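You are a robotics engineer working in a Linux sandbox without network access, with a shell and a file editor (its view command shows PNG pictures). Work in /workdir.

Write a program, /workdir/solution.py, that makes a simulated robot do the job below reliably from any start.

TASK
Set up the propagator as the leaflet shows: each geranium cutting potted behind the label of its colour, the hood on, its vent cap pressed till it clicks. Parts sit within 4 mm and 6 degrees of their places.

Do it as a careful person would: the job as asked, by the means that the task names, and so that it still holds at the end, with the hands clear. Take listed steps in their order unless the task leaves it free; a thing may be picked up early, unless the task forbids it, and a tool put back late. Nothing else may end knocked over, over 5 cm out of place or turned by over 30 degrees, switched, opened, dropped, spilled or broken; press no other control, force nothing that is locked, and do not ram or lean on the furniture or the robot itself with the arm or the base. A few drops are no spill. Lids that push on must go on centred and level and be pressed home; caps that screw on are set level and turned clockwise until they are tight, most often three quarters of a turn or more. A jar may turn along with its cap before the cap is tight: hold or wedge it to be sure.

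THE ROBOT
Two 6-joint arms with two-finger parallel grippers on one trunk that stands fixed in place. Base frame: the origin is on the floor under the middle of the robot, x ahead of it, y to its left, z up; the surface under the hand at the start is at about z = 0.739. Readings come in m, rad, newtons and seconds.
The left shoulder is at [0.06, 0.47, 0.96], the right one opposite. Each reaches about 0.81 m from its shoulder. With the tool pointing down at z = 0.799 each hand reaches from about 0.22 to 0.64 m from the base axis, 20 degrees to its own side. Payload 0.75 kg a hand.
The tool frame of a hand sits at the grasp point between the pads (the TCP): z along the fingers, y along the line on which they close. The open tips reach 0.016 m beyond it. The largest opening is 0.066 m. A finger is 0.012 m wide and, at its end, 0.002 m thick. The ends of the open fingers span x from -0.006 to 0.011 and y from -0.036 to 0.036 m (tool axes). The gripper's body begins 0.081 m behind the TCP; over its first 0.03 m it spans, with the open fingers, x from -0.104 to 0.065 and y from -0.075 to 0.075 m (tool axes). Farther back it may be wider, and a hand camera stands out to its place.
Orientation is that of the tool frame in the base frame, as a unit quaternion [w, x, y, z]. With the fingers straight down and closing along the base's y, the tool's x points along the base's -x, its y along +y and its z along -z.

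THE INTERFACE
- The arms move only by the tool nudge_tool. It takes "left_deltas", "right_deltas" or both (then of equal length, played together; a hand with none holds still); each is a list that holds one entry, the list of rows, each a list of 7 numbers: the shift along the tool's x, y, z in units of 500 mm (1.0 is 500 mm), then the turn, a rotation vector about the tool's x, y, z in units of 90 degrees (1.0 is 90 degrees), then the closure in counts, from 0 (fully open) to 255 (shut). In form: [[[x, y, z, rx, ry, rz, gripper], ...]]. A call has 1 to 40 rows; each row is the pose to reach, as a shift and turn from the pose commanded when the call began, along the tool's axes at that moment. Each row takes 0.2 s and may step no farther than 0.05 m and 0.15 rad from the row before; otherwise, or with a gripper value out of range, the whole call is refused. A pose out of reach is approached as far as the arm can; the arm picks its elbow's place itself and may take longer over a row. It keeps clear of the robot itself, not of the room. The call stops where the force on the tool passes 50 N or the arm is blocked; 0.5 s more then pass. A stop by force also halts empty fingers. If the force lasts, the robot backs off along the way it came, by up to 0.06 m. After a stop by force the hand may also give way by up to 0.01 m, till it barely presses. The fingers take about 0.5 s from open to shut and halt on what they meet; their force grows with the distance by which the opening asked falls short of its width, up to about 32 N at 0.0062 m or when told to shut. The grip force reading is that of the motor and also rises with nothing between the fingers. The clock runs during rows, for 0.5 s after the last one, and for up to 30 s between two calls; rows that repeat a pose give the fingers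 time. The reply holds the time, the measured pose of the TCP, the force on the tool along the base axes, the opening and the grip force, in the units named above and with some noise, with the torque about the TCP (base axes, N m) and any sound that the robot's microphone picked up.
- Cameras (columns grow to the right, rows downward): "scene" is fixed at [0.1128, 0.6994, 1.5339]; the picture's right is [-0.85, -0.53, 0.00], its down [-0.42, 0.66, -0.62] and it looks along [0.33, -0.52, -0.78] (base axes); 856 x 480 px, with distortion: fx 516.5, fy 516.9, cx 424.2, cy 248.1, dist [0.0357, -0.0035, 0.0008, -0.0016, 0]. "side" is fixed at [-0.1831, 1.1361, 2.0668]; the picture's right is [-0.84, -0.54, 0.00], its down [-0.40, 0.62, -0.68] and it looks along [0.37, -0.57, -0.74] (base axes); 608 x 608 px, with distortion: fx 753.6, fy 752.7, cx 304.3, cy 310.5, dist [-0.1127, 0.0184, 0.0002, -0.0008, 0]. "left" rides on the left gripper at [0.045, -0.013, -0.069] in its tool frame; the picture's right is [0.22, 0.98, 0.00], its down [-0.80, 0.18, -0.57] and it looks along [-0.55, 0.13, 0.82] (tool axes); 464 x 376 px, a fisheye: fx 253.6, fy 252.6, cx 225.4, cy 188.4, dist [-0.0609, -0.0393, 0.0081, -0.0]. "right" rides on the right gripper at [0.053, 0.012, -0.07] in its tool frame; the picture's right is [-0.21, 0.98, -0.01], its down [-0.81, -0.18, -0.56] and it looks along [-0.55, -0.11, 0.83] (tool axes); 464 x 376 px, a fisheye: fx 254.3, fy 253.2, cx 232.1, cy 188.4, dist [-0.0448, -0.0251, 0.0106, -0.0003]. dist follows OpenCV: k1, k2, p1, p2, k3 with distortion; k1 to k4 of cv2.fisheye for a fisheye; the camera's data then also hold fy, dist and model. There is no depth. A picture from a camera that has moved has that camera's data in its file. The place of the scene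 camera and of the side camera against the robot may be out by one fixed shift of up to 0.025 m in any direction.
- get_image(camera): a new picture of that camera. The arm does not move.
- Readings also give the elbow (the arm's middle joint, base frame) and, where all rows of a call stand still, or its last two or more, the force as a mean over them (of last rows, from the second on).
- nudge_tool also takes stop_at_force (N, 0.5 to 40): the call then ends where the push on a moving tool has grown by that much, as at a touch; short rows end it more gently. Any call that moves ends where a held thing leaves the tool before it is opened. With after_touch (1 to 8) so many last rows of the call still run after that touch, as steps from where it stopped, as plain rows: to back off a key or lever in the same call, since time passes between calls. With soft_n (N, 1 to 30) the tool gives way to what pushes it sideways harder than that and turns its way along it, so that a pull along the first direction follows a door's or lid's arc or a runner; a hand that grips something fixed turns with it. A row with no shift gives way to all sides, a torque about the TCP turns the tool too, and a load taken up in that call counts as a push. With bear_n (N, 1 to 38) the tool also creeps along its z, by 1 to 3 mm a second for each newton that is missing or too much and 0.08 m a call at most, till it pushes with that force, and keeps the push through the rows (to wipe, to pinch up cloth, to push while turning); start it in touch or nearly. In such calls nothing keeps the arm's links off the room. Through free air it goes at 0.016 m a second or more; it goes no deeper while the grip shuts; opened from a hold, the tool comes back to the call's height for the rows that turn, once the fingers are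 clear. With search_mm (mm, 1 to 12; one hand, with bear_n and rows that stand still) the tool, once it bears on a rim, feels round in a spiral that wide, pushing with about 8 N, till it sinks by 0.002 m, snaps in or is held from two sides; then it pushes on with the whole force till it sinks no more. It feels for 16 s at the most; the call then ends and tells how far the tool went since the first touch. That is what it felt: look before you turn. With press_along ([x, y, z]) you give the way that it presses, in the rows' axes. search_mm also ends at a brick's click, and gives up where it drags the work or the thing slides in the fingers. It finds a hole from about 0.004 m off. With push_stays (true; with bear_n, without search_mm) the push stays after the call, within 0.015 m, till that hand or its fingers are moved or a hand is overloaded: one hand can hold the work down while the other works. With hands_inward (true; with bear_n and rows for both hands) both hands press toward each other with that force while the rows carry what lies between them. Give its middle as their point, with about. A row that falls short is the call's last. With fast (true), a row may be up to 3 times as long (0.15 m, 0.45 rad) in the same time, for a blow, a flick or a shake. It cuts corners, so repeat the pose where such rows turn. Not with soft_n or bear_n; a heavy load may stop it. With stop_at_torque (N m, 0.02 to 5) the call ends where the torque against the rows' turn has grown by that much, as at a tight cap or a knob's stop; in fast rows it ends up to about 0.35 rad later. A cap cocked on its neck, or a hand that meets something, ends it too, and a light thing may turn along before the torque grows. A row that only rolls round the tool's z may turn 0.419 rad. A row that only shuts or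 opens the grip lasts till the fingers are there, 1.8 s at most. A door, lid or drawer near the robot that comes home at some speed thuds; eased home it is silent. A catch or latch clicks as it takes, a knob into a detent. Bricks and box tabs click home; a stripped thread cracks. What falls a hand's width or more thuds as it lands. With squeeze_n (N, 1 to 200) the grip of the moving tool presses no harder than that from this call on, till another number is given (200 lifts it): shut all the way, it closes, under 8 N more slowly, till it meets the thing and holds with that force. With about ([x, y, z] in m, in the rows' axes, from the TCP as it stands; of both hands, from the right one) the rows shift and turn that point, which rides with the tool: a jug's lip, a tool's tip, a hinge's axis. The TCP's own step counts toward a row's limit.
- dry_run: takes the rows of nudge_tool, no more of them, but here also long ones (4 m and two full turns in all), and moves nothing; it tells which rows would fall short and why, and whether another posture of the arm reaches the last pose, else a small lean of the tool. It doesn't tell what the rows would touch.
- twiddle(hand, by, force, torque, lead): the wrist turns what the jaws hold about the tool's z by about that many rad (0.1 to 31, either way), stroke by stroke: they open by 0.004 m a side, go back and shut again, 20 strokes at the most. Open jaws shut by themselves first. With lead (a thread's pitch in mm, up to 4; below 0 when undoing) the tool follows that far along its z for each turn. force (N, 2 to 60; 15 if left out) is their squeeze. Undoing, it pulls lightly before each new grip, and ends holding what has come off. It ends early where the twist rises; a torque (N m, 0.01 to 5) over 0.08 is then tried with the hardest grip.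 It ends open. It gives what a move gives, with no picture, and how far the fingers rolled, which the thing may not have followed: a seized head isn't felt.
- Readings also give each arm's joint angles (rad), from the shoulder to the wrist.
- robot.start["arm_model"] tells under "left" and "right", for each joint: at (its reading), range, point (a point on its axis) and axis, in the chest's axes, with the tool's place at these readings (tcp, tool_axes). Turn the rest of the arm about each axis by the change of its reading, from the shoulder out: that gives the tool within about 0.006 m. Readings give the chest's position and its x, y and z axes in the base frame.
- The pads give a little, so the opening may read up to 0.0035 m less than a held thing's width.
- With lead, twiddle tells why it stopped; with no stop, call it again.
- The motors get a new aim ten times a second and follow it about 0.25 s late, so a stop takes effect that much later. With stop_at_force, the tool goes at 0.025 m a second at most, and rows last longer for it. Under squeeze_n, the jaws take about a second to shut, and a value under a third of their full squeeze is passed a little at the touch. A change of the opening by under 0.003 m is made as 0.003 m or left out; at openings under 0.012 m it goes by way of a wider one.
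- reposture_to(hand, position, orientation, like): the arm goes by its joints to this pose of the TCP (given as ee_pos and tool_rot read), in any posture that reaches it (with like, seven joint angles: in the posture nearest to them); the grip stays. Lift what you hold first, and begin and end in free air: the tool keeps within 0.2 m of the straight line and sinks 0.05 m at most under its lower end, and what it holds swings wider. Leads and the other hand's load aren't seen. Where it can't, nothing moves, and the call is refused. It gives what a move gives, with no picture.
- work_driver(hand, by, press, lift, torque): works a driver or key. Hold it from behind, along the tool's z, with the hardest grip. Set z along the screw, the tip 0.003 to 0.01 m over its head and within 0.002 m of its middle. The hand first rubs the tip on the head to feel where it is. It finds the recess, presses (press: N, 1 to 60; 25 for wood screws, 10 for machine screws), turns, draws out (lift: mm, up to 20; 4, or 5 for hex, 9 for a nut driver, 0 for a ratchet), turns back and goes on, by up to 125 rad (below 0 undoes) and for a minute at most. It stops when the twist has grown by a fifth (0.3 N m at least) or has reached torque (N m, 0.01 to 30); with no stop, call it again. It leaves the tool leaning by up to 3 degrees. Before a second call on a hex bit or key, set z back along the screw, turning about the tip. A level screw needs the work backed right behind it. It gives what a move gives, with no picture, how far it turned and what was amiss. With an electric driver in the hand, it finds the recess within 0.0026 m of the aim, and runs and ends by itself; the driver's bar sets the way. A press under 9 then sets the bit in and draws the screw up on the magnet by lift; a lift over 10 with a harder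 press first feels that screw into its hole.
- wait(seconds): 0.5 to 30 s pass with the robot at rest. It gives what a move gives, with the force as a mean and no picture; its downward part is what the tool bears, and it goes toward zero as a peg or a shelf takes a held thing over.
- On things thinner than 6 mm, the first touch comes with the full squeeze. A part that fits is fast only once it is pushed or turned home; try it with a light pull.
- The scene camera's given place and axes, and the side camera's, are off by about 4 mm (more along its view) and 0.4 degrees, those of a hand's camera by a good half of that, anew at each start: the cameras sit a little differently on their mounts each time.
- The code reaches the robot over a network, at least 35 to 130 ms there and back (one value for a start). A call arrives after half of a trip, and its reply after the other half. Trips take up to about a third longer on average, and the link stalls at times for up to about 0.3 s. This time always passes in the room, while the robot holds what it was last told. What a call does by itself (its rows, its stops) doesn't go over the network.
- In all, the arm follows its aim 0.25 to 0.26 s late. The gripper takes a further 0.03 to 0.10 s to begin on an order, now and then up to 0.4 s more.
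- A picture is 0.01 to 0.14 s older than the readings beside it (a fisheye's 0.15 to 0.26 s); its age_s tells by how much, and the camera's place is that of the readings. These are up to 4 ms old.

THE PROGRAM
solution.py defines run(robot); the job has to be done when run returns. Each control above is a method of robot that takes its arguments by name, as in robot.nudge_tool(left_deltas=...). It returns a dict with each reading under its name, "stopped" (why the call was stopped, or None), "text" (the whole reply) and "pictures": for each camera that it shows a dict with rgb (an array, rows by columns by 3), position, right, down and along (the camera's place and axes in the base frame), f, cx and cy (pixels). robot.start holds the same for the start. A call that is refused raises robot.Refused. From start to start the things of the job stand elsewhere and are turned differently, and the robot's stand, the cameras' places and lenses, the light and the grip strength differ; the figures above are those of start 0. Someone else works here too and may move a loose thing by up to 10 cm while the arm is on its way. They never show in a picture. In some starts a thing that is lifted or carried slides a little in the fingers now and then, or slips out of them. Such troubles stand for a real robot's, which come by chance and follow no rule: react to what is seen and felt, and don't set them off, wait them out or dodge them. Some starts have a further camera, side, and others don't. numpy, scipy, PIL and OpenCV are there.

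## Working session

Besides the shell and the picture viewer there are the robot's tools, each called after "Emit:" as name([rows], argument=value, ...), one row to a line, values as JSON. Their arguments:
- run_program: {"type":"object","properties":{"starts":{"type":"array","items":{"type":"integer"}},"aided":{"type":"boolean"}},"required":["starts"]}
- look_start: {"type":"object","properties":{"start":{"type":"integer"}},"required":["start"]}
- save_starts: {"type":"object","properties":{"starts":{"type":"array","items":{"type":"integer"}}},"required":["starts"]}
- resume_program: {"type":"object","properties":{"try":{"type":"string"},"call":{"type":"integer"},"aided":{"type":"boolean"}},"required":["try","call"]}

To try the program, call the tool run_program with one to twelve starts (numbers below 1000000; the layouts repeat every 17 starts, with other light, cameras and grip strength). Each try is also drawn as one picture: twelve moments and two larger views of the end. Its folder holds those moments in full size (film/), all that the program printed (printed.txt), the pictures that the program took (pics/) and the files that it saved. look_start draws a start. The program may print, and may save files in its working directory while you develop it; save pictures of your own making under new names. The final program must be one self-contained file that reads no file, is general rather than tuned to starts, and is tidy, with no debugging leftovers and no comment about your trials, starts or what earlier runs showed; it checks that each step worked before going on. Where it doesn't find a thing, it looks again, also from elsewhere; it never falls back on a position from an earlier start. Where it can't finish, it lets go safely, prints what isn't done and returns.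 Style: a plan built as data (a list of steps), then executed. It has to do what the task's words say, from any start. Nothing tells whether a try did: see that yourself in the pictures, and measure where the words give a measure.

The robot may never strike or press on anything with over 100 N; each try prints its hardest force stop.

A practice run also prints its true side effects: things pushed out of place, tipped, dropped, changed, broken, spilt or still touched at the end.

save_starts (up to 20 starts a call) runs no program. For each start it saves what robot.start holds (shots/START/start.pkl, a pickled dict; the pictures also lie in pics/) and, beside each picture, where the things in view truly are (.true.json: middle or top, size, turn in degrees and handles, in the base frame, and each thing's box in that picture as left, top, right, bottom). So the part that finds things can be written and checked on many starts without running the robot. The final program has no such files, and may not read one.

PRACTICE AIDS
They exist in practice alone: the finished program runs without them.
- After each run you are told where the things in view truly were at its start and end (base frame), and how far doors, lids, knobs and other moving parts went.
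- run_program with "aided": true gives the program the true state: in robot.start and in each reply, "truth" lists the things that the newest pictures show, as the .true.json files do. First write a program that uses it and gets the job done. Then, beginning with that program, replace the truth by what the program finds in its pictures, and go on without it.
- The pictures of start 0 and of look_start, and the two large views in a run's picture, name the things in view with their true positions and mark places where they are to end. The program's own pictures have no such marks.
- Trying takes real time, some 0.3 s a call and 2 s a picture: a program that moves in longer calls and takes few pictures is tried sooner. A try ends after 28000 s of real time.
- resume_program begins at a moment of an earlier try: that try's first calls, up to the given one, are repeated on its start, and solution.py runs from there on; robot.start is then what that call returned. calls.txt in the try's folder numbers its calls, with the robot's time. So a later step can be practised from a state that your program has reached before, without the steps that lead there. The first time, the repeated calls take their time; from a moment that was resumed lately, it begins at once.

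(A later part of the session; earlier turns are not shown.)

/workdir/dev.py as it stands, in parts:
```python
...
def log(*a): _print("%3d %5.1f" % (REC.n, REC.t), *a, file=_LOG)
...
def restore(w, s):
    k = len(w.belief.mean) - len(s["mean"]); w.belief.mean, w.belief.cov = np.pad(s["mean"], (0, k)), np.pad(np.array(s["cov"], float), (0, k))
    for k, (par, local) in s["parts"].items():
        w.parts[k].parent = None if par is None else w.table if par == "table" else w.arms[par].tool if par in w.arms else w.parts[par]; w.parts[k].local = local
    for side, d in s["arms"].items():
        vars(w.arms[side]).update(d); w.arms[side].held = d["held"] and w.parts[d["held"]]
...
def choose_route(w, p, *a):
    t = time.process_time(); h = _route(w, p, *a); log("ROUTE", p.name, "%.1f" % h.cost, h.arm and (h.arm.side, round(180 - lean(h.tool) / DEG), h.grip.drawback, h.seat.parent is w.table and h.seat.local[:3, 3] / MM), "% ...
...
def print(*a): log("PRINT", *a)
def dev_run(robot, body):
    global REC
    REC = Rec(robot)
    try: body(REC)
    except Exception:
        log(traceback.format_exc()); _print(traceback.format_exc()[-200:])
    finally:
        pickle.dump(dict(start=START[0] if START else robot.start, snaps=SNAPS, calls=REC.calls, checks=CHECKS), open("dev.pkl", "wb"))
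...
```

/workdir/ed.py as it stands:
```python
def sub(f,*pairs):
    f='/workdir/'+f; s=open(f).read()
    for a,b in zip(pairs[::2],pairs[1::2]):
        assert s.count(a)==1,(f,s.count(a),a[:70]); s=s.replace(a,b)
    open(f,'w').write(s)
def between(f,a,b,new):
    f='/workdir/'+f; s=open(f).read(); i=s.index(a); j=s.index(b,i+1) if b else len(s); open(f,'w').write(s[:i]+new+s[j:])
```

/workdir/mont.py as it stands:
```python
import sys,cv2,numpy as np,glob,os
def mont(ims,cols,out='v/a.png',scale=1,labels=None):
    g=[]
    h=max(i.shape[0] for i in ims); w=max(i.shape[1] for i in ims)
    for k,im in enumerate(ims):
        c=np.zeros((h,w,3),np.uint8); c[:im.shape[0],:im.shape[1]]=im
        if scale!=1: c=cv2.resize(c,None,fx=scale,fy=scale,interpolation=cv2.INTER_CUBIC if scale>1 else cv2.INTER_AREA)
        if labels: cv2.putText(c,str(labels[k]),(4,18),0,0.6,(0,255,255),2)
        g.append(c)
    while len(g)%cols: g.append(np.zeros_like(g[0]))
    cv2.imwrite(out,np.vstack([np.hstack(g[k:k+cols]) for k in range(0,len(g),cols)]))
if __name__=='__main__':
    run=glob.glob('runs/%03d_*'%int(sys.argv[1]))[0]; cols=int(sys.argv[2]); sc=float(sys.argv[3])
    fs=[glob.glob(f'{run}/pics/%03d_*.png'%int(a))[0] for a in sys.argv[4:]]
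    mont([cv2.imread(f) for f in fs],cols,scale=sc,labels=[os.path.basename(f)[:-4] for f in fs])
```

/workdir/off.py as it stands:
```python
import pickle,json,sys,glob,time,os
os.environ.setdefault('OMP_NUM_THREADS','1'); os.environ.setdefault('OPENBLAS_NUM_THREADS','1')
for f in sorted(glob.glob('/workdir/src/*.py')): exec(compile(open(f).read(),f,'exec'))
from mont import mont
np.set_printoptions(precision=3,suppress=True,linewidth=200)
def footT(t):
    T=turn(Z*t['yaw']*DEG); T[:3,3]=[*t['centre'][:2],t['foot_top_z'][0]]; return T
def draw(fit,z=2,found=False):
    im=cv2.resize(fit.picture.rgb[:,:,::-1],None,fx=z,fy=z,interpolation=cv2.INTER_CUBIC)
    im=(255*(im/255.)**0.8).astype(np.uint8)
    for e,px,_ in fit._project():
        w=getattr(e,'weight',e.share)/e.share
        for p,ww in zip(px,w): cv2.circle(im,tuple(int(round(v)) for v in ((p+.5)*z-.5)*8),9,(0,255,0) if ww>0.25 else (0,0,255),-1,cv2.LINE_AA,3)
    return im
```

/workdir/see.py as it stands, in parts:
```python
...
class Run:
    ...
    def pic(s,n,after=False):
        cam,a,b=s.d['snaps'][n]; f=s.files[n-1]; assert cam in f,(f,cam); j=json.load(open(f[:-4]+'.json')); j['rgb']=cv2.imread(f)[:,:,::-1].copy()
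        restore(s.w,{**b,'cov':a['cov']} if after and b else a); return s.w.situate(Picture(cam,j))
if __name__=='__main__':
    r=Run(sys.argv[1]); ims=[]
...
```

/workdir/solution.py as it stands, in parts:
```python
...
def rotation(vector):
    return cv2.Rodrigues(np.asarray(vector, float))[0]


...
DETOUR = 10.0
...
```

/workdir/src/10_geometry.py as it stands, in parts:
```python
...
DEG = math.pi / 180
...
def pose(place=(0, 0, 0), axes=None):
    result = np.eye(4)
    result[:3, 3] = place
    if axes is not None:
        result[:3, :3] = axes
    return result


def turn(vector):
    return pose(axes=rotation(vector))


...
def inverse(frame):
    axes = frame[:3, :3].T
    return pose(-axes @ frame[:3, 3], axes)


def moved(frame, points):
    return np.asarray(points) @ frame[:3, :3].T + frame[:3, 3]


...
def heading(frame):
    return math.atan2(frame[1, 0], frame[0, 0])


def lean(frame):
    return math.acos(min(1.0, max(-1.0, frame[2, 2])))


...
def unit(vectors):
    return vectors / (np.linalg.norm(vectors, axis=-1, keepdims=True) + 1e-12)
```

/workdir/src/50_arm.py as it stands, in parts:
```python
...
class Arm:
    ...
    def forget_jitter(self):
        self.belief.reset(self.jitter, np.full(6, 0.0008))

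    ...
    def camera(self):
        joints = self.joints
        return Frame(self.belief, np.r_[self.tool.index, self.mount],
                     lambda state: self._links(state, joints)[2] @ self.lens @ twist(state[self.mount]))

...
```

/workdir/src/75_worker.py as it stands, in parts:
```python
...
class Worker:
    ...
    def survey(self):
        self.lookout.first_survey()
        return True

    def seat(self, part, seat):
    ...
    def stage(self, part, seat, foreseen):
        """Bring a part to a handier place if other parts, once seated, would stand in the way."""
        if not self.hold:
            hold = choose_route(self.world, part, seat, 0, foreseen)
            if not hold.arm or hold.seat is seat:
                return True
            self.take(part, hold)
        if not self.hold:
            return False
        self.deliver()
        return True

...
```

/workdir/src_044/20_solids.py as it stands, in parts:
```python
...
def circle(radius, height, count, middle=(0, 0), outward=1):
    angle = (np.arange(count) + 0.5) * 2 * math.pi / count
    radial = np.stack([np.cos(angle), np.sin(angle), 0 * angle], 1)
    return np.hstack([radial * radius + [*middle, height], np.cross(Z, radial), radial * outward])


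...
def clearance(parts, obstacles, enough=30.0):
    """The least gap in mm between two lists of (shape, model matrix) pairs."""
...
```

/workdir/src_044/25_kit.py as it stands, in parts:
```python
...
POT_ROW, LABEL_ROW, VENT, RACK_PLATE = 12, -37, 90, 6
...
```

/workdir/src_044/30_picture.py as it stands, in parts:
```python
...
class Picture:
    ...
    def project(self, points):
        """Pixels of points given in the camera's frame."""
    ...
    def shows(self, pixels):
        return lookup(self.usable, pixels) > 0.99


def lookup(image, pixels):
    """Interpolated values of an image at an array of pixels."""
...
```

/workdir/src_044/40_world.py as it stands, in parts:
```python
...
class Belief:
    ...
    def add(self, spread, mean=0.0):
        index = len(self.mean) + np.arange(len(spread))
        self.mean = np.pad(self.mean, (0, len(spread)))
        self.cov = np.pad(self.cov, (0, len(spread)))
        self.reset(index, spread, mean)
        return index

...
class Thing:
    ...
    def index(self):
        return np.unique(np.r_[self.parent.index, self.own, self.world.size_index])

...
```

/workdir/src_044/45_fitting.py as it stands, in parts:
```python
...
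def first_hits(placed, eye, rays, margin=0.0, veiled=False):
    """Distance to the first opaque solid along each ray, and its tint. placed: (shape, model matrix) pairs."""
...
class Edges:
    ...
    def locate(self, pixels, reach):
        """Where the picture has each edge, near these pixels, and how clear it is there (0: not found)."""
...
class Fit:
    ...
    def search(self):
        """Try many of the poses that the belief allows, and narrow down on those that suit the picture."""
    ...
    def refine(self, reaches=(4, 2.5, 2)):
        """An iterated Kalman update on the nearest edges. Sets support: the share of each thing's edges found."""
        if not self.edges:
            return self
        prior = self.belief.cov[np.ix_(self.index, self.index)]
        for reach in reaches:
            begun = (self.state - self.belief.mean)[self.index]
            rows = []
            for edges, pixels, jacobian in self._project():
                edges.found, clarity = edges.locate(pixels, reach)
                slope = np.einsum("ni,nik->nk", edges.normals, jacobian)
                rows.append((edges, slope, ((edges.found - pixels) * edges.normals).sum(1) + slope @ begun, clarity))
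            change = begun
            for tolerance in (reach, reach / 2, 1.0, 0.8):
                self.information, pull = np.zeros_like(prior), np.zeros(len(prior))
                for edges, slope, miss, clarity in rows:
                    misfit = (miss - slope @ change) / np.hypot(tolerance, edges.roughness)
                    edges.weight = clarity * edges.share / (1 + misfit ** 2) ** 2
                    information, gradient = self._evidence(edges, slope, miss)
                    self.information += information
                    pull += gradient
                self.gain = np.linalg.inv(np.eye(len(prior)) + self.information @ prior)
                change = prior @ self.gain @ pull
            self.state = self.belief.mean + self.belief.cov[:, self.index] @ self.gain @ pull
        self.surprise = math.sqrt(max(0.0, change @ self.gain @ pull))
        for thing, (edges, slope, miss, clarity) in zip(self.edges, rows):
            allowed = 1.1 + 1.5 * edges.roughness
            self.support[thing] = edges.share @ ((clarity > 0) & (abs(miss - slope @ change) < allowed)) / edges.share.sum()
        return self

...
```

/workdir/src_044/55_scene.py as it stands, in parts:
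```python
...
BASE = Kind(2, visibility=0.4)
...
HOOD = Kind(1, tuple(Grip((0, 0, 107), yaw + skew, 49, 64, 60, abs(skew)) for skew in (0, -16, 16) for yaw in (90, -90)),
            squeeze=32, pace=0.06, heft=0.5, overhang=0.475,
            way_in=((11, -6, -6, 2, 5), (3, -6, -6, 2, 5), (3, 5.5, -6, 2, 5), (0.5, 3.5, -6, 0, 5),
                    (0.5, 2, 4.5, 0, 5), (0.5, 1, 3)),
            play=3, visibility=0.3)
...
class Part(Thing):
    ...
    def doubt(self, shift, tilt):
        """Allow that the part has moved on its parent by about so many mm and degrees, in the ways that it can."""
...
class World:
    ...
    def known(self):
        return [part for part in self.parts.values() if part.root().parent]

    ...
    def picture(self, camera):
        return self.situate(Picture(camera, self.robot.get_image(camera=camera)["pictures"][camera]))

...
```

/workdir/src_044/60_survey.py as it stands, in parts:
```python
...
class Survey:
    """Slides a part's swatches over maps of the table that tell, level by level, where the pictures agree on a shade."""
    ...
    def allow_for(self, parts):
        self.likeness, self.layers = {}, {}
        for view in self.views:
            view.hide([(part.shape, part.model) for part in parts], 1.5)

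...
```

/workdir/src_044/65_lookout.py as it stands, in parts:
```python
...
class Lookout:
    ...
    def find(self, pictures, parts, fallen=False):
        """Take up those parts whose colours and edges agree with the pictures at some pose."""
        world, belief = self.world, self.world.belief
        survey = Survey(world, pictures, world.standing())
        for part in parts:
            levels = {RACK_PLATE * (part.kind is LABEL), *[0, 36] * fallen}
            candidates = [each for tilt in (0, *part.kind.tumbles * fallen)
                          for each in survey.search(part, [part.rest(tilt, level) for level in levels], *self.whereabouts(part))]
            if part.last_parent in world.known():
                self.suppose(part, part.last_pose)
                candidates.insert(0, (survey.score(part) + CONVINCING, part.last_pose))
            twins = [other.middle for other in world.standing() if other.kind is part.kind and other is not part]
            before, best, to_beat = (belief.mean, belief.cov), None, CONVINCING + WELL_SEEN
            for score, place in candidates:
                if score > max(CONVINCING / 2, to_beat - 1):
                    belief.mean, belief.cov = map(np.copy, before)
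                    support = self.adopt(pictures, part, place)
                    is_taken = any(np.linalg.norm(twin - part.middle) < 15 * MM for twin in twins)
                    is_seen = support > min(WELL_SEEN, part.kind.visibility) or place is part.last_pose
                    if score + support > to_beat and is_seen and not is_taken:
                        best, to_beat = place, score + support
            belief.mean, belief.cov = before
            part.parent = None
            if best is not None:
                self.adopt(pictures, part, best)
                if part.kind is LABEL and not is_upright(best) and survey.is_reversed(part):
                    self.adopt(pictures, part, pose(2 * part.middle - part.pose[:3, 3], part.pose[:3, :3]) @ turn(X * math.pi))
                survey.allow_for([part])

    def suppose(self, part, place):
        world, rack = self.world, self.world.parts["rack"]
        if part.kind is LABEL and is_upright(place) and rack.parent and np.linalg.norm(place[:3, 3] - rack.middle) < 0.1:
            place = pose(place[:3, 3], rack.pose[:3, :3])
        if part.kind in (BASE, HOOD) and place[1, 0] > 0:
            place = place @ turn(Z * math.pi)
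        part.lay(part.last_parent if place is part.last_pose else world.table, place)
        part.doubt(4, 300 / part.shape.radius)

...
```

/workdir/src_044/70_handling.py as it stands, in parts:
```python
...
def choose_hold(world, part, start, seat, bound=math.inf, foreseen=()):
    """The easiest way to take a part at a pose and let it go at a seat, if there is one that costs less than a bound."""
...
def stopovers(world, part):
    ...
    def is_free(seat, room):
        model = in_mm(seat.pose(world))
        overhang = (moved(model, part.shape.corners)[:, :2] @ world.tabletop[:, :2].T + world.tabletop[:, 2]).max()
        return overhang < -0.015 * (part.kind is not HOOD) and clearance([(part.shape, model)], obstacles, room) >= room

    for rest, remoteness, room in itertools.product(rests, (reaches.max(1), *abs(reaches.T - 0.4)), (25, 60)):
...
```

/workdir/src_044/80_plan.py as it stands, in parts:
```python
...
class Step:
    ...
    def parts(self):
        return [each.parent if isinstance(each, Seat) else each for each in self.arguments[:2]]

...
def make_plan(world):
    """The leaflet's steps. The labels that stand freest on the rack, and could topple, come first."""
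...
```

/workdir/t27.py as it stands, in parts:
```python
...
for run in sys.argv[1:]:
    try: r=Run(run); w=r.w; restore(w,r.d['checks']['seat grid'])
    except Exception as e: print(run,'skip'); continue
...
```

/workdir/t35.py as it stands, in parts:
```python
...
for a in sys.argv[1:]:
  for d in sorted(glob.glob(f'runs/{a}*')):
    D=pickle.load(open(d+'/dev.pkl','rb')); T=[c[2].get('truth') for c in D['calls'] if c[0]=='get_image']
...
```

```bash
cd /workdir && cat src/30_picture.py; sed -n 85,134p src/20_solids.py; for d in runs/044*; do grep -m1 -A12 "CHECKPOINT seat hood" $d/log.txt | grep -m1 "look#.* hood" | cut -c1-80; done
```

```text
# ---------------------------------------------------------------- pictures

class Picture:
    """One camera picture with its lens model. Colours are logarithms, so gain and cast cancel in differences."""

    def __init__(self, name, data):
        self.name = name
        self.rgb = np.asarray(data["rgb"])
        self.focal = np.array([data["f"], data.get("fy", data["f"])], float)
        self.centre = np.array([data["cx"], data["cy"]], float)
        self.dist = np.r_[data.get("dist", []), np.zeros(5)][:5]
        self.fisheye = data.get("model") == "fisheye"
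        left, _, right = np.linalg.svd(np.array([data["right"], data["down"], data["along"]], float).T)
        self.told = pose(data["position"], left @ right)
        self.plain = cv2.GaussianBlur(self.rgb.astype(np.float32), (0, 0), 0.6) + 16
        self.colour = np.log(self.plain)
        self.blurred = {}
        self.angles = np.linspace(0, 1.45 if self.fisheye else 0.9, 300)
        self.radii = np.maximum.accumulate(self._radius(self.angles))
        self.usable = self._usable_area()
        self.camera, self.screens = None, []

    def _radius(self, angle):
        k = self.dist
        if self.fisheye:
            square = angle * angle
            return angle * (1 + square * (k[0] + square * (k[1] + square * (k[2] + square * k[3]))))
        slope = np.tan(np.minimum(angle, 0.9))
        square = slope * slope
        return slope * (1 + square * (k[0] + square * (k[1] + square * k[4])))

    def _usable_area(self):
        rows, columns = self.rgb.shape[:2]
        area = np.zeros((rows, columns), np.float32)
        area[3:-3, 3:-3] = 1
        if self.fisheye:
            v, u = np.mgrid[:rows, :columns]
            ring = np.hypot(u - self.centre[0], v - self.centre[1]).astype(int)
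            lit = np.bincount(ring.ravel(), self.rgb.max(2).ravel() > 14) / np.maximum(1, np.bincount(ring.ravel()))
            area[ring > np.flatnonzero(lit > 0.5).max() - 7] = 0
        return area

    def project(self, points):
        """Pixels of points given in the camera's frame."""
        sideways = np.hypot(points[..., 0], points[..., 1]) + 1e-9
        angle = np.arctan2(sideways, points[..., 2])
        radius = np.where(angle < self.angles[-1], self._radius(angle), 9.0)
        flat = points[..., :2] * (radius / sideways)[..., None]
        if not self.fisheye:
            skew = self.dist[[3, 2]]
            flat = flat * (1 + 2 * flat @ skew)[..., None] + (radius * radius)[..., None] * skew
        return flat * self.focal + self.centre

    def rays(self, pixels):
        """Unit directions, in the camera's frame, that pixels look along."""
        flat = (np.asarray(pixels, float) - self.centre) / self.focal
        if not self.fisheye:
            skew = self.dist[[3, 2]]
            flat = flat * (1 - 2 * flat @ skew)[..., None] - (flat * flat).sum(-1)[..., None] * skew
        angle = np.interp(np.linalg.norm(flat, axis=-1), self.radii, self.angles)[..., None]
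        return np.concatenate([unit(flat) * np.sin(angle), np.cos(angle)], -1)

    def smooth(self, blur):
        if blur not in self.blurred:
            self.blurred[blur] = cv2.GaussianBlur(self.colour, (0, 0), blur) if blur else self.colour
        return self.blurred[blur]

    def shows(self, pixels):
        return lookup(self.usable, pixels) > 0.99


def lookup(image, pixels):
    """Interpolated values of an image at an array of pixels."""
    flat = np.asarray(pixels, np.float32).reshape(-1, 2)
    padded = np.zeros((len(flat) // 1024 + 1, 1024, 2), np.float32)
    padded.reshape(-1, 2)[:len(flat)] = flat
    values = cv2.remap(image, padded, None, cv2.INTER_LINEAR, borderMode=cv2.BORDER_REPLICATE)
    return values.reshape(-1, *image.shape[2:])[:len(flat)].reshape(np.shape(pixels)[:-1] + image.shape[2:])


            ring = circle(radius, height, self.counts[0])
            wall_seen = ((eye - ring[:, :3]) * (ring[:, 6:] - flare * Z)).sum(1) > 0
            ring[:, 6:] = unit(ring[:, 6:] + side * Z)
            samples.append(ring)
            shown.append(wall_seen != (side * (eye[2] - height) > 0))
        cosine = (r0 + flare * (eye[2] - z0)) / (math.hypot(*eye[:2]) + 1e-9)
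        for side in (-1, 1):
            angle = math.atan2(eye[1], eye[0]) + side * math.acos(np.clip(cosine, -1, 1))
            radial = np.array([math.cos(angle), math.sin(angle), 0])
            samples.append(stroke(radial * r0 + Z * z0, radial * r1 + Z * z1, radial, self.counts[1]))
            shown.append(np.full(self.counts[1], abs(cosine) < 0.9))
        return np.vstack(samples), np.concatenate(shown)


@dataclass
class Shape:
    """A thing's form in mm, its origin in the middle of its foot."""
    roughness: float  # how far its edges may seem to lie from the model's
    solids: list
    marks: list = field(default_factory=list)  # (samples, material inside, material outside) on upper faces
    swatches: list = field(default_factory=list)  # (shade, samples that have it, samples nearby that don't)
    faint: bool = False  # its edges don't show through clear plastic

    def __post_init__(self):
        self.corners = np.vstack([solid.corners for solid in self.solids])
        self.middle = (self.corners.min(0) + self.corners.max(0)) / 2
        self.radius = np.linalg.norm(self.corners - self.middle, axis=1).max()
        self.skin = np.vstack([solid.skin for solid in self.solids])

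    def distance(self, points, enough):
        points = points[np.linalg.norm(points - self.middle, axis=1) < self.radius + enough]
        return min(solid.distance(points).min() for solid in self.solids) if len(points) else enough


def lowest(parts):
    return min(moved(model, shape.corners)[:, 2].min() for shape, model in parts)


def clearance(parts, obstacles, enough=30.0):
    """The least gap in mm between two lists of (shape, model matrix) pairs."""
    for shape, model in parts:
        back = np.linalg.inv(model)
        for other, other_model in obstacles:
            relative = back @ other_model
            if np.linalg.norm(moved(relative, other.middle) - shape.middle) < shape.radius + other.radius + enough:
                enough = min(enough, shape.distance(moved(relative, other.skin), enough),
                             other.distance(moved(np.linalg.inv(relative), shape.skin), enough))
    return enough


437 786.8 look#113 l hood n1 0.77 err[ 2.5 -4.5  0.8] yaw0 tilt 0/0
463 849.2 look#120 l hood n1 0.71 err[7.  1.8 1.3] yaw0 tilt 0/0
481 898.0 look#125 l hood n1 0.76 err[2.6 1.2 0.6] yaw1 tilt 0/0
408 775.2 look#105 l hood n1 0.73 err[ 0.2 -0.9  0.8] yaw0 tilt 0/0
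411 733.1 look#106 l hood n1 0.79 err[ 1.1 -1.5 -0.2] yaw0 tilt 0/0
472 910.7 look#119 l hood n1 0.69 err[ 3.7 -0.7  0.4] yaw0 tilt 0/0
435 805.0 look#113 l hood n1 0.76 err[ 8.4 -4.9  2.1] yaw-0 tilt 0/0
462 867.0 look#115 l hood n1 0.80 err[ 0.4 -1.1  1.5] yaw-0 tilt 0/0
```

```bash
cd /workdir && cat > t36.py <<'E'
from see import *
import re
ims=[];labs=[]
for d in sorted(glob.glob('runs/044*'))[:6]:
    L=open(d+'/log.txt').read(); n=int(re.search(r'look#(\d+) \w hood',L[L.index('CHECKPOINT seat hood'):])[1])
    r=Run(os.path.basename(d)); p=r.pic(n,True); ims.append(p.rgb[:,:,::-1].copy()); labs.append(d[-3:])
mont(ims,3,labels=labs)
E
python t36.py; grep -n "def mont" -A12 off.py
```

```text
(no output)
```

View /workdir/v/a.png

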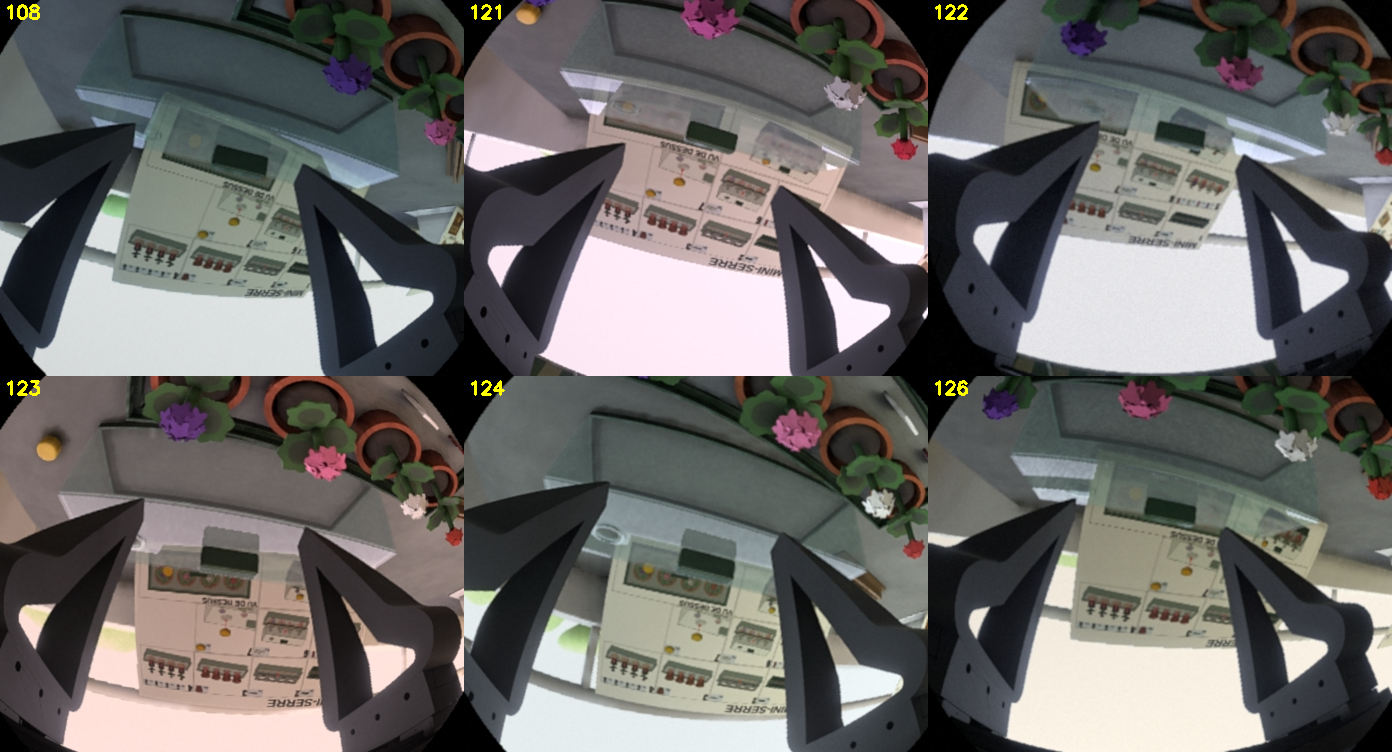

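```bash
cd /workdir && cat > t36.py <<'E'
from see import *
import re
def patch(p,hood,x,N=40,R=30):
    g=np.linspace(-R,R,N); pts=np.stack([*np.meshgrid(g+x,g),np.full((N,N),97.5)],-1)
    W=moved(hood.model,pts); px=p.project(moved(inverse(p.camera.pose),W)); eye=p.camera.pose[:3,3]
    hid=first_hits(p.screens,eye,unit(W.reshape(-1,3)-eye),2.0)[0].reshape(N,N)<9
    if (hid|~p.shows(px)).mean()>.25: return None
    return lookup(p.colour,px).mean(-1)
if __name__=='__main__':
  rows=[]
  for d in sorted(glob.glob('runs/044*')):
    L=open(d+'/log.txt').read(); n=int(re.findall(r'look#(\d+)',L[:L.index('CHECKPOINT seat grid')])[-1])
    r=Run(os.path.basename(d)); P=[r.pic(i) for i in range(1,n+1)]; restore(r.w,r.d['checks']['seat grid']); r.w.forget_jitter(); h=r.w.parts['hood']
    a=[];b=[]
    for p in P:
        for x,l in ((90,a),(-90,b)):
            q=patch(p,h,x)
            if q is not None: l.append(np.pad(np.clip(128+(q-np.median(q))*600,0,255),1))
    z=[np.zeros((42,42))]*12
    rows.append(np.hstack((a+z)[:11]+(b+z)[:10]))
  cv2.imwrite('v/a.png',cv2.resize(np.vstack(rows).astype(np.uint8),None,fx=1.5,fy=1.5))
E
python t36.py
```

```text
(no output)
```

View /workdir/v/a.png

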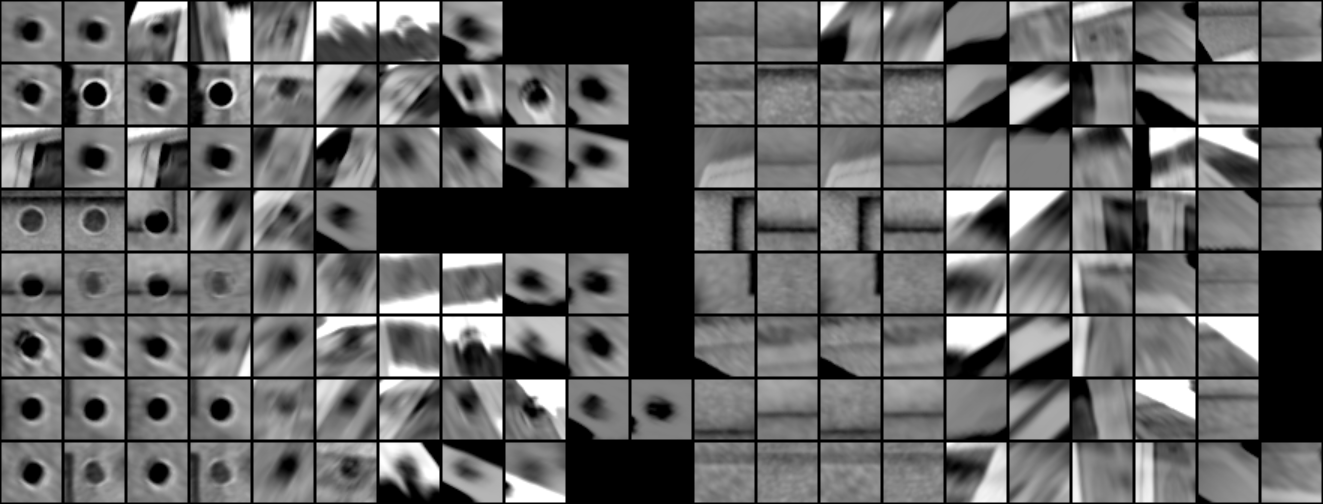

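```bash
cd /workdir && cat src/60_survey.py; cat t4.py | head -40
```

```text
# ---------------------------------------------------------------- finding things by their colours

# Ranges of hue (degrees), chroma and brightness, all taken against the grey of the table.
ANY = (-999, 999)
SHADES = {
    "clay": ((9, 29), (0.45, 9), ANY), "red": ((-14, 19), (0.6, 9), ANY), "pink": ((-55, -9), (0.3, 0.78), ANY),
    "purple": ((-115, -58), (0.22, 9), ANY), "white": (ANY, (-1, 0.25), (0.35, 9)), "yellow": ((42, 70), (0.3, 9), (0, 9)),
    "green": ((108, 183), (0.1, 9), (-9, 0.1)), "wood": ((22, 52), (0.22, 0.62), (-9, 0.2)),
    "dark": (ANY, (-1, 0.6), (-9, -0.5)), "pale": (ANY, (-1, 0.18), (0.15, 9)), "clear": (ANY, (-1, 0.3), (0.1, 9)),
    "glint": (ANY, (-1, 0.25), (0.5, 9)),
}
SOFTNESS = (7, 0.08, 0.4)
CELL = 3 * MM
MAP_CORNER, MAP_CELLS = np.array([0.17, -0.5]), (230, 460)
CONVINCING = 0.22


def swatches_of(part, place):
    """What only glints while it stands shows its whole white face when it lies."""
    return [("white" if shade == "glint" and not is_upright(place) else shade, *samples)
            for shade, *samples in part.shape.swatches]


class View:
    """A picture made ready for looking up colours at points in the room."""

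    def __init__(self, world, picture):
        self.picture, self.camera = picture, picture.camera.pose
        rows, columns = picture.rgb.shape[:2]
        pixels = np.stack(np.meshgrid(np.arange(0, columns, 4), np.arange(0, rows, 4)), -1)
        self.rays = picture.rays(pixels) @ self.camera[:3, :3].T
        self.depth = np.full(pixels.shape[:2], np.inf)
        self.hide(picture.screens, 6)
        spots = np.stack(np.meshgrid(np.arange(0.3, 0.7, 0.01), np.arange(-0.2, 0.6, 0.01), world.table.pose[2, 3]), -1)
        pixels, seen = self.locate(spots.reshape(-1, 3))
        grey = np.median(lookup(picture.plain, pixels[seen]) if seen.sum() > 100 else picture.plain[picture.usable > 0], 0)
        colour = np.log(((picture.plain - 16) / np.maximum(grey - 16, 1) + 0.125) / 1.125)
        warm, green = colour @ [1, -0.5, -0.5], colour @ [0, 0.866, -0.866]
        hue = (np.degrees(np.arctan2(green, warm)) + 150) % 360 - 150
        self.features = np.float32([hue, np.hypot(warm, green), colour.mean(2)])

    def hide(self, placed, margin):
        hits = first_hits(placed, self.camera[:3, 3], self.rays.reshape(-1, 3), margin)[0]
        self.depth = np.minimum(self.depth, hits.reshape(self.depth.shape))

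    def locate(self, points):
        """Pixels of points, and whether nothing known hides them."""
        local = moved(inverse(self.camera), points)
        pixels = self.picture.project(local)
        columns, rows = np.clip(np.round(pixels / 4), 0, np.array(self.depth.shape[::-1]) - 1).astype(int).T
        return pixels, (self.depth[rows, columns] > np.linalg.norm(local, axis=-1)) & self.picture.shows(pixels)

    def likeness(self, shade):
        """How much each pixel has a shade, from 0 to 1. White is brighter than the table nearby; a glint is a thin bright line."""
        hue, chroma, brightness = self.features
        if shade == "white":
            weight = np.exp(-(brightness / 0.25) ** 2 - (chroma / 0.15) ** 2)
            level = cv2.GaussianBlur(weight * brightness, (0, 0), 16) / (cv2.GaussianBlur(weight, (0, 0), 16) + 0.01)
            brightness = 2.5 * (brightness - level)
        if shade == "glint":
            brightness = 5 * cv2.morphologyEx(cv2.dilate(brightness, np.ones((3, 3))), cv2.MORPH_TOPHAT, np.ones((11, 11)))
        result = 1
        for feature, (low, high), soft in zip((hue, chroma, brightness), SHADES[shade], SOFTNESS):
            result = result * np.clip(np.minimum(feature - low, high - feature) / soft + 0.5, 0, 1)
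        return cv2.dilate(result.astype(np.float32), np.ones((3, 3)), iterations=int(shade in LEAFLET_ORDER))


class Survey:
    """Slides a part's swatches over maps of the table that tell, level by level, where the pictures agree on a shade."""

    def __init__(self, world, pictures, known):
        self.world = world
        self.views = [View(world, picture) for picture in pictures]
        self.allow_for(known)

    def allow_for(self, parts):
        self.likeness, self.layers = {}, {}
        for view in self.views:
            view.hide([(part.shape, part.model) for part in parts], 1.5)

    def evidence(self, shade, points):
        if shade not in self.likeness:
            self.likeness[shade] = [view.likeness(shade) for view in self.views]
        total = count = 0
        for view, likeness in zip(self.views, self.likeness[shade]):
            pixels, seen = view.locate(points)
            seen &= points[:, 2] > self.world.table.pose[2, 3] - CELL
            total, count = total + lookup(likeness, pixels) * seen, count + seen
        return total / np.maximum(count, min(len(self.views), 2.5)), count > 0

    def layer(self, shade, level):
        if (shade, level) not in self.layers:
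            cells = np.indices(MAP_CELLS).reshape(2, -1).T * CELL + MAP_CORNER
            points = np.c_[cells, np.full(len(cells), self.world.table.pose[2, 3] + level * 2 * CELL)]
            self.layers[shade, level] = np.pad(self.evidence(shade, points)[0].reshape(MAP_CELLS).astype(np.float32), 80)
        return self.layers[shade, level]

    def _mean_map(self, shade, points):
        total = 0
        for x, y, level in np.round(points / [CELL, CELL, 2 * CELL]).astype(int) + [80, 80, 0]:
            total = total + self.layer(shade, level)[x:x + MAP_CELLS[0], y:y + MAP_CELLS[1]]
        return total / len(points)

    def search(self, part, rests, near, radius):
        """Likely poses, with their scores, of a part that rests in one of these ways, expected within a radius of a point."""
        world, places = self.world, []
        score, which = np.full(MAP_CELLS, -1.0), np.zeros(MAP_CELLS, int)
        for rest in rests:
            period = 2 * math.pi / (part.kind.turns if abs(rest[2, 2]) > 0.99 else 1)
            centred = pose((rest[:3, 3] - moved(rest, part.shape.middle * MM) * [1, 1, 0]) * world.size, rest[:3, :3])
            for yaw in np.arange(0, period, min(15 * DEG, 9 / part.shape.radius)):
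                places.append(turn(Z * yaw) @ centred)
                here = np.min([self._mean_map(shade, moved(places[-1], inside[:, :3] * MM * world.size))
                               - self._mean_map(shade, moved(places[-1], outside[:, :3] * MM * world.size))
                               for shade, inside, outside in swatches_of(part, rest)], 0)
                which[here > score] = len(places) - 1
                score = np.maximum(score, here)
        cells = np.moveaxis(np.indices(MAP_CELLS), 0, 2) * CELL + MAP_CORNER
        score -= np.maximum(0, np.linalg.norm(cells - near[:2], axis=2) - radius) * 2
        found = []
        for _ in range(8):
            peak = np.unravel_index(score.argmax(), score.shape)
            found.append((score[peak], world.table.pose @ pose([*cells[peak], 0]) @ places[which[peak]]))
            score[np.linalg.norm(cells - cells[peak], axis=2) < 18 * MM] = -1
        return found

    def score(self, part):
        """How well the pictures show a part's first shade where the part is believed to be."""
        swatches, scores = swatches_of(part, part.pose), []
        for shade, *samples in swatches:
            if shade == swatches[0][0]:
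                (inside, seen), (outside, _) = (self.evidence(shade, moved(part.model, each[:, :3])) for each in samples)
                scores += [inside[seen].mean() - outside.mean()] if seen.any() else []
        return min(scores, default=CONVINCING)

    def is_reversed(self, label):
        """Whether the word that belongs on a label's upper half shows on what is taken for its lower half."""
        halves = [corners_of(range(-4, 5), [0], range(bottom, bottom + 19)) for bottom in (7, 37)]
        unrest = np.zeros(2)
        for view in self.views:
            sights = [view.locate(moved(label.model, half)) for half in halves]
            if all(seen.all() for _, seen in sights):
                unrest += [lookup(view.picture.plain, pixels).std(0).sum() for pixels, _ in sights]
        return unrest[0] > unrest[1]


from fake import *
def show(h): return '%s%d%s/%.0f'%(h.arm.side[0],round(180-lean(h.tool)/DEG),'*'*(h.grip.drawback>0),h.cost) if h.arm else '--'
for n in sys.argv[1:]:
    w=true_world(n); P=w.parts; t=time.time(); o=[]
    w.tabletop=ConvexHull(np.vstack([moved(p.model,p.shape.corners)[:,:2] for p in w.known()])).equations
    jobs=[(P[st.part],Seat(P[st.parent],pose(np.array(st.place)*MM))) for st in make_plan(w)[:15]]
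    for name,seat,done,f in (('hood',jobs[13][1],jobs[:5],jobs[5:9]),('cap',Seat(P['base'],pose(np.array([VENT,0,130])*MM)),jobs[:13],jobs[13:14])):
        for p,s in done: p.lay(s.parent,s.pose(w))
        p=P[name]
        d=choose_hold(w,p,p.pose,seat,foreseen=f); h=choose_route(w,p,seat,0,f); o+=[name,show(d)]
        if h.arm and h.seat is not seat: p.lay(w.table,h.seat.pose(w)); o+=['STAGE',show(h),p.pose[:2,3]-P['base'].pose[:2,3],show(choose_hold(w,p,p.pose,seat,foreseen=f))]
    print(n,*o,'%.0fs'%(time.time()-t),flush=True)
```

```bash
cd /workdir && python - <<'E'
from ed import *
sub('src/60_survey.py','''        return unrest[0] > unrest[1]
''','''        return unrest[0] > unrest[1]

    def vent_score(self, hood, along):
        """In about how many pictures the hood's roof shows a dark hole in a bright collar, so many mm along it."""
        score = 0.0
        for view in self.views:
            sights = [view.locate(moved(hood.model, circle(radius, 98, 16, (along, 0))[:, :3])) for radius in (6, 15.5)]
            if all(seen.all() for _, seen in sights):
                hole, collar = (lookup(view.picture.colour, pixels).mean(1) for pixels, _ in sights)
                score += np.clip(np.percentile(collar - hole, 15) / 0.04, 0, 1)
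        return score
''')
sub('src/45_fitting.py','''        self.surprise = math.sqrt(max(0.0, change @ self.gain @ pull))
''','')
E
grep -n surprise *.py | grep -v solution | cut -c1-80
cat > t37.py <<'E'
from see import *
import re
out=[]
for a in sys.argv[1:]:
  for d in sorted(glob.glob(f'runs/{a}*')):
    try:
        L=open(d+'/log.txt').read(); n=int(re.findall(r'look#(\d+)',L[:L.index('CHECKPOINT seat grid')])[-1])
        r=Run(os.path.basename(d)); P=[r.pic(i) for i in range(1,n+1)]; restore(r.w,r.d['checks']['seat grid']); r.w.forget_jitter(); h=r.w.parts['hood']
        s=Survey(r.w,P,[p for p in r.w.known() if p is not h]); out.append('%s %.1f/%.1f'%(d.split('start')[1],s.vent_score(h,90),s.vent_score(h,-90)))
    except Exception as e: out.append(d[-3:]+' '+type(e).__name__)
print(*out,sep=' | ')
E
timeout 560 python t37.py 044 032 029 024 019
```

```text
t7.py:9:        P['base'].doubt(spread(4,2)*ON_TABLE); f=Fit(w,p,[P['base'],P['g
108 3.0/0.1 | 121 7.8/0.0 | 122 4.7/0.3 | 123 3.9/0.2 | 124 6.1/0.4 | 126 5.7/0.0 | 127 8.7/0.8 | 129 6.6/0.0 | 103 1.8/0.0 | 104 3.7/0.0 | 105 3.0/0.0 | 108 1.0/0.0 | 113 7.0/1.2 | 115 3.4/1.0 | 116 4.9/0.0 | 117 4.4/0.0 | 32 3.8/0.1 | 44 5.1/0.0 | 54 4.0/0.1 | 56 2.8/1.0 | 59 6.8/0.0 | 65 3.5/0.5 | 69 2.4/0.3 | 70 5.4/0.0 | 27 3.0/0.0 | 28 5.0/0.6 | 36 2.5/0.1 | 39 3.2/0.2 | 41 5.0/0.3 | 42 4.5/0.1 | 48 3.5/0.0 | 52 3.3/0.4 | 20 3.9/0.0 | 23 3.9/0.5 | 26 3.1/0.0 | 27 2.1/0.1 | 28 6.0/0.4 | 30 4.3/0.0 | 31 4.1/0.0 | 33 2.8/0.7
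```

```bash
cd /workdir && python - <<'E'
from ed import *
sub('src/65_lookout.py','''                survey.allow_for([part])
''','''                if part.kind is HOOD and part.parent is world.table and survey.has_vent_at_other_end(part):
                    part.lay(world.table, part.pose @ turn(Z * math.pi))
                    part.doubt(3, 1)
                survey.allow_for([part])
''','''        if part.kind in (BASE, HOOD) and place[1, 0] > 0:
''','''        if part.kind in (BASE, HOOD) and place[:3, 0] @ (part.last_pose[:3, 0] if part.last_parent else -Y) < 0:
''')
between('src/60_survey.py','    def vent_score',None,'''    def has_vent_at_other_end(self, hood):
        """Whether more pictures show a dark hole in a bright collar opposite to where the vent is taken to be."""
        votes = 0.0
        for view, end in itertools.product(self.views, (-1, 1)):
            sights = [view.locate(moved(hood.model, circle(radius, 98, 16, (end * VENT, 0))[:, :3])) for radius in (6, 15.5)]
            if all(seen.all() for _, seen in sights):
                hole, collar = (lookup(view.picture.colour, pixels).mean(1) for pixels, _ in sights)
                votes -= end * np.clip(np.percentile(collar - hole, 15) / 0.04, 0, 1)
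        return votes > 0.7


''')
E
cat > t38.py <<'E'
from see import *
import time
def show(h): return '%s%d%s/%.0f'%(h.arm.side[0],round(180-lean(h.tool)/DEG),'*'*(h.grip.drawback>0),h.cost) if h.arm else '--'
done=set()
for a in sys.argv[1:]:
  for d in sorted(glob.glob(f'runs/{a}*')):
    lay=int(d.split('start')[1])%17
    if lay in done: continue
    r=Run(os.path.basename(d)); w=r.w
    if 'stage hood' not in r.d['checks']: continue
    done.add(lay); restore(w,r.d['checks']['stage hood']); w.tabletop=r.d['checks']['tabletop']; t=time.time()
    p=w.parts['hood']; p.lay(w.table,p.pose@turn(Z*math.pi)); plan=make_plan(w); _,seat,f=plan[5].arguments
    h=choose_route(w,p,seat,0,f); o=['stage',show(h)]
    if h.arm and h.seat is not seat: p.lay(w.table,h.seat.pose(w)); o+=['->',(p.pose[:2,3]*1000).round(),round(heading(p.pose)/DEG)]
    for s in plan[6:14]: q,st=s.arguments; q.lay(st.parent,st.pose(w))
    for i in range(3):
        h=choose_route(w,p,seat); o+=['seat',show(h)]
        if h.arm and h.seat is not seat: p.lay(w.table,h.seat.pose(w)); o+=['->',(p.pose[:2,3]*1000).round(),round(heading(p.pose)/DEG)]
        else: break
    print(lay,*o,'%.0fs'%(time.time()-t),flush=True)
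E
timeout 560 python t38.py 044 032 029 024
```

```text
6 stage l45/10 -> [620. 280.] 105 seat l14/4 4s
2 stage l55/35 -> [365. 235.] 79 seat l21/3 3s
3 stage -- seat -- 10s
4 stage l21/6 seat l21/6 0s
5 stage l14/6 seat l14/6 0s
7 stage l45*/33 -> [425. 415.] 76 seat l14/1 4s
8 stage l55/24 -> [395. 220.] 91 seat l21/3 3s
10 stage l55/42 -> [425. 310.] 84 seat l21/3 3s
1 stage -- seat -- 11s
11 stage l14/3 seat l14/3 0s
13 stage -- seat -- 9s
14 stage l65*/70 -> [410. 190.] 80 seat l21/7 3s
15 stage -- seat -- 10s
```

```bash
cd /workdir && python - <<'E'
from ed import *
sub('src/70_handling.py','''        return overhang < -0.015 * (part.kind is not HOOD) and clearance([(part.shape, model)], obstacles, room) >= room
''','''        allowed = 0.02 if part.kind is HOOD else -0.015
        return overhang < allowed and clearance([(part.shape, model)], obstacles, room) >= room
''')
E
timeout 280 python t38.py 044 032 029 024 019 & sed 's/p.lay(w.table,p.pose@turn(Z\*math.pi)); //' t38.py > t39.py; timeout 280 python t39.py 044 032 029 024 019 > /tmp/n.txt; wait; echo normal; cat /tmp/n.txt
```

```text
6 stage l45/10 -> [620. 280.] 105 seat l14/4 5s
2 stage l60/35 -> [350. 190.] 79 seat l21/3 3s
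3 stage l55/27 -> [350. 115.] 94 seat l14/2 4s
4 stage l21/6 seat l21/6 0s
5 stage l14/6 seat l14/6 0s
7 stage l50/19 -> [395. 295.] 76 seat l14/1 4s
8 stage l55/24 -> [380. 175.] 91 seat l21/3 3s
10 stage l55/42 -> [425. 310.] 84 seat l21/3 3s
1 stage l55/41 -> [320. 340.] 98 seat l14/1 5s
11 stage l14/3 seat l14/3 0s
13 stage -- seat -- 10s
14 stage l65*/66 -> [380.  85.] 80 seat l21/11 3s
15 stage -- seat l50/25 -> [350.  55.] 95 seat l14/5 9s
9 stage l21/11 seat l21/11 0s
16 stage l14/2 seat l14/2 0s
normal
6 stage l45/10 seat l45/10 0s
2 stage l55/36 seat l55/36 8s
3 stage l50/27 seat l50/27 8s
4 stage l28/4 seat l28/4 0s
5 stage l28/4 seat l28/4 0s
7 stage l45/18 seat l45/18 8s
8 stage l50/24 seat l50/24 7s
10 stage l60/41 -> [395. 115.] -96 seat l21/3 3s
1 stage l55/40 seat l55/40 11s
11 stage l21/2 seat l21/2 0s
13 stage l55/39 seat l55/39 10s
14 stage l65*/67 seat l65*/67 7s
15 stage l50/25 seat l50/25 8s
9 stage l28/5 seat l28/5 0s
16 stage l14/2 seat l14/2 0s
```

```bash
cd /workdir && cat > t40.py <<'E'
from see import *
for d in sorted(glob.glob('runs/044*'))+sorted(glob.glob('runs/032*')):
    r=Run(os.path.basename(d)); w=r.w
    if 'stage cap' not in r.d['checks']: continue
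    o=[int(d.split('start')[1])%17]
    for nm in ('stage hood','stage cap'):
        restore(w,r.d['checks'][nm]); w.tabletop=r.d['checks']['tabletop']; p,seat,f=[s for s in make_plan(w) if str(s)==nm][0].arguments
        o+=[nm,'%.0f'%choose_hold(w,p,p.pose,seat,foreseen=f).cost]; h=choose_route(w,p,seat,0,f)
        if h.arm and h.seat is not seat: o+=['via %.0f+%.0f'%(h.cost,choose_hold(w,p,h.seat.pose(w),seat,foreseen=f).cost)]
    print(*o,flush=True)
E
timeout 500 python t40.py
```

```text
6 stage hood 10 stage cap 16 via 8+2
2 stage hood 36 stage cap 5
3 stage hood 27 stage cap 16 via 6+8
4 stage hood 4 stage cap 17
5 stage hood 4 stage cap inf via 11+2
7 stage hood 18 stage cap 22 via 6+6
8 stage hood 24 stage cap 18 via 3+9
10 stage hood 44 via 41+3 stage cap 18 via 6+10
1 stage hood 40 stage cap 14 via 5+6
2 stage hood 35 stage cap 5
3 stage hood 28 stage cap 15 via 6+8
11 stage hood 2 stage cap 16
13 stage hood 39 stage cap 17
14 stage hood 67 stage cap 12
15 stage hood 25 stage cap 15
```

```bash
cd /workdir && python - <<'E'
from ed import *
sub('src/75_worker.py','choose_route(self.world, part, seat, 0, foreseen)','choose_route(self.world, part, seat, DETOUR / 5, foreseen)')
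E
cat > ex14.py <<'E'
_plan = make_plan
def make_plan(w):
    plan = _plan(w)
    [s for s in plan if str(s) == "seat hood"][0].arguments[1].local[:3, :3] = rotation(Z * math.pi)
    [s for s in plan if str(s) == "stage cap"][0].arguments[1].local[0, 3] *= -1
    return plan
def run(robot): dev_run(robot, _run)
E
cat src/*.py dev.py ex14.py > solution.py
```

```text
(no output)
```

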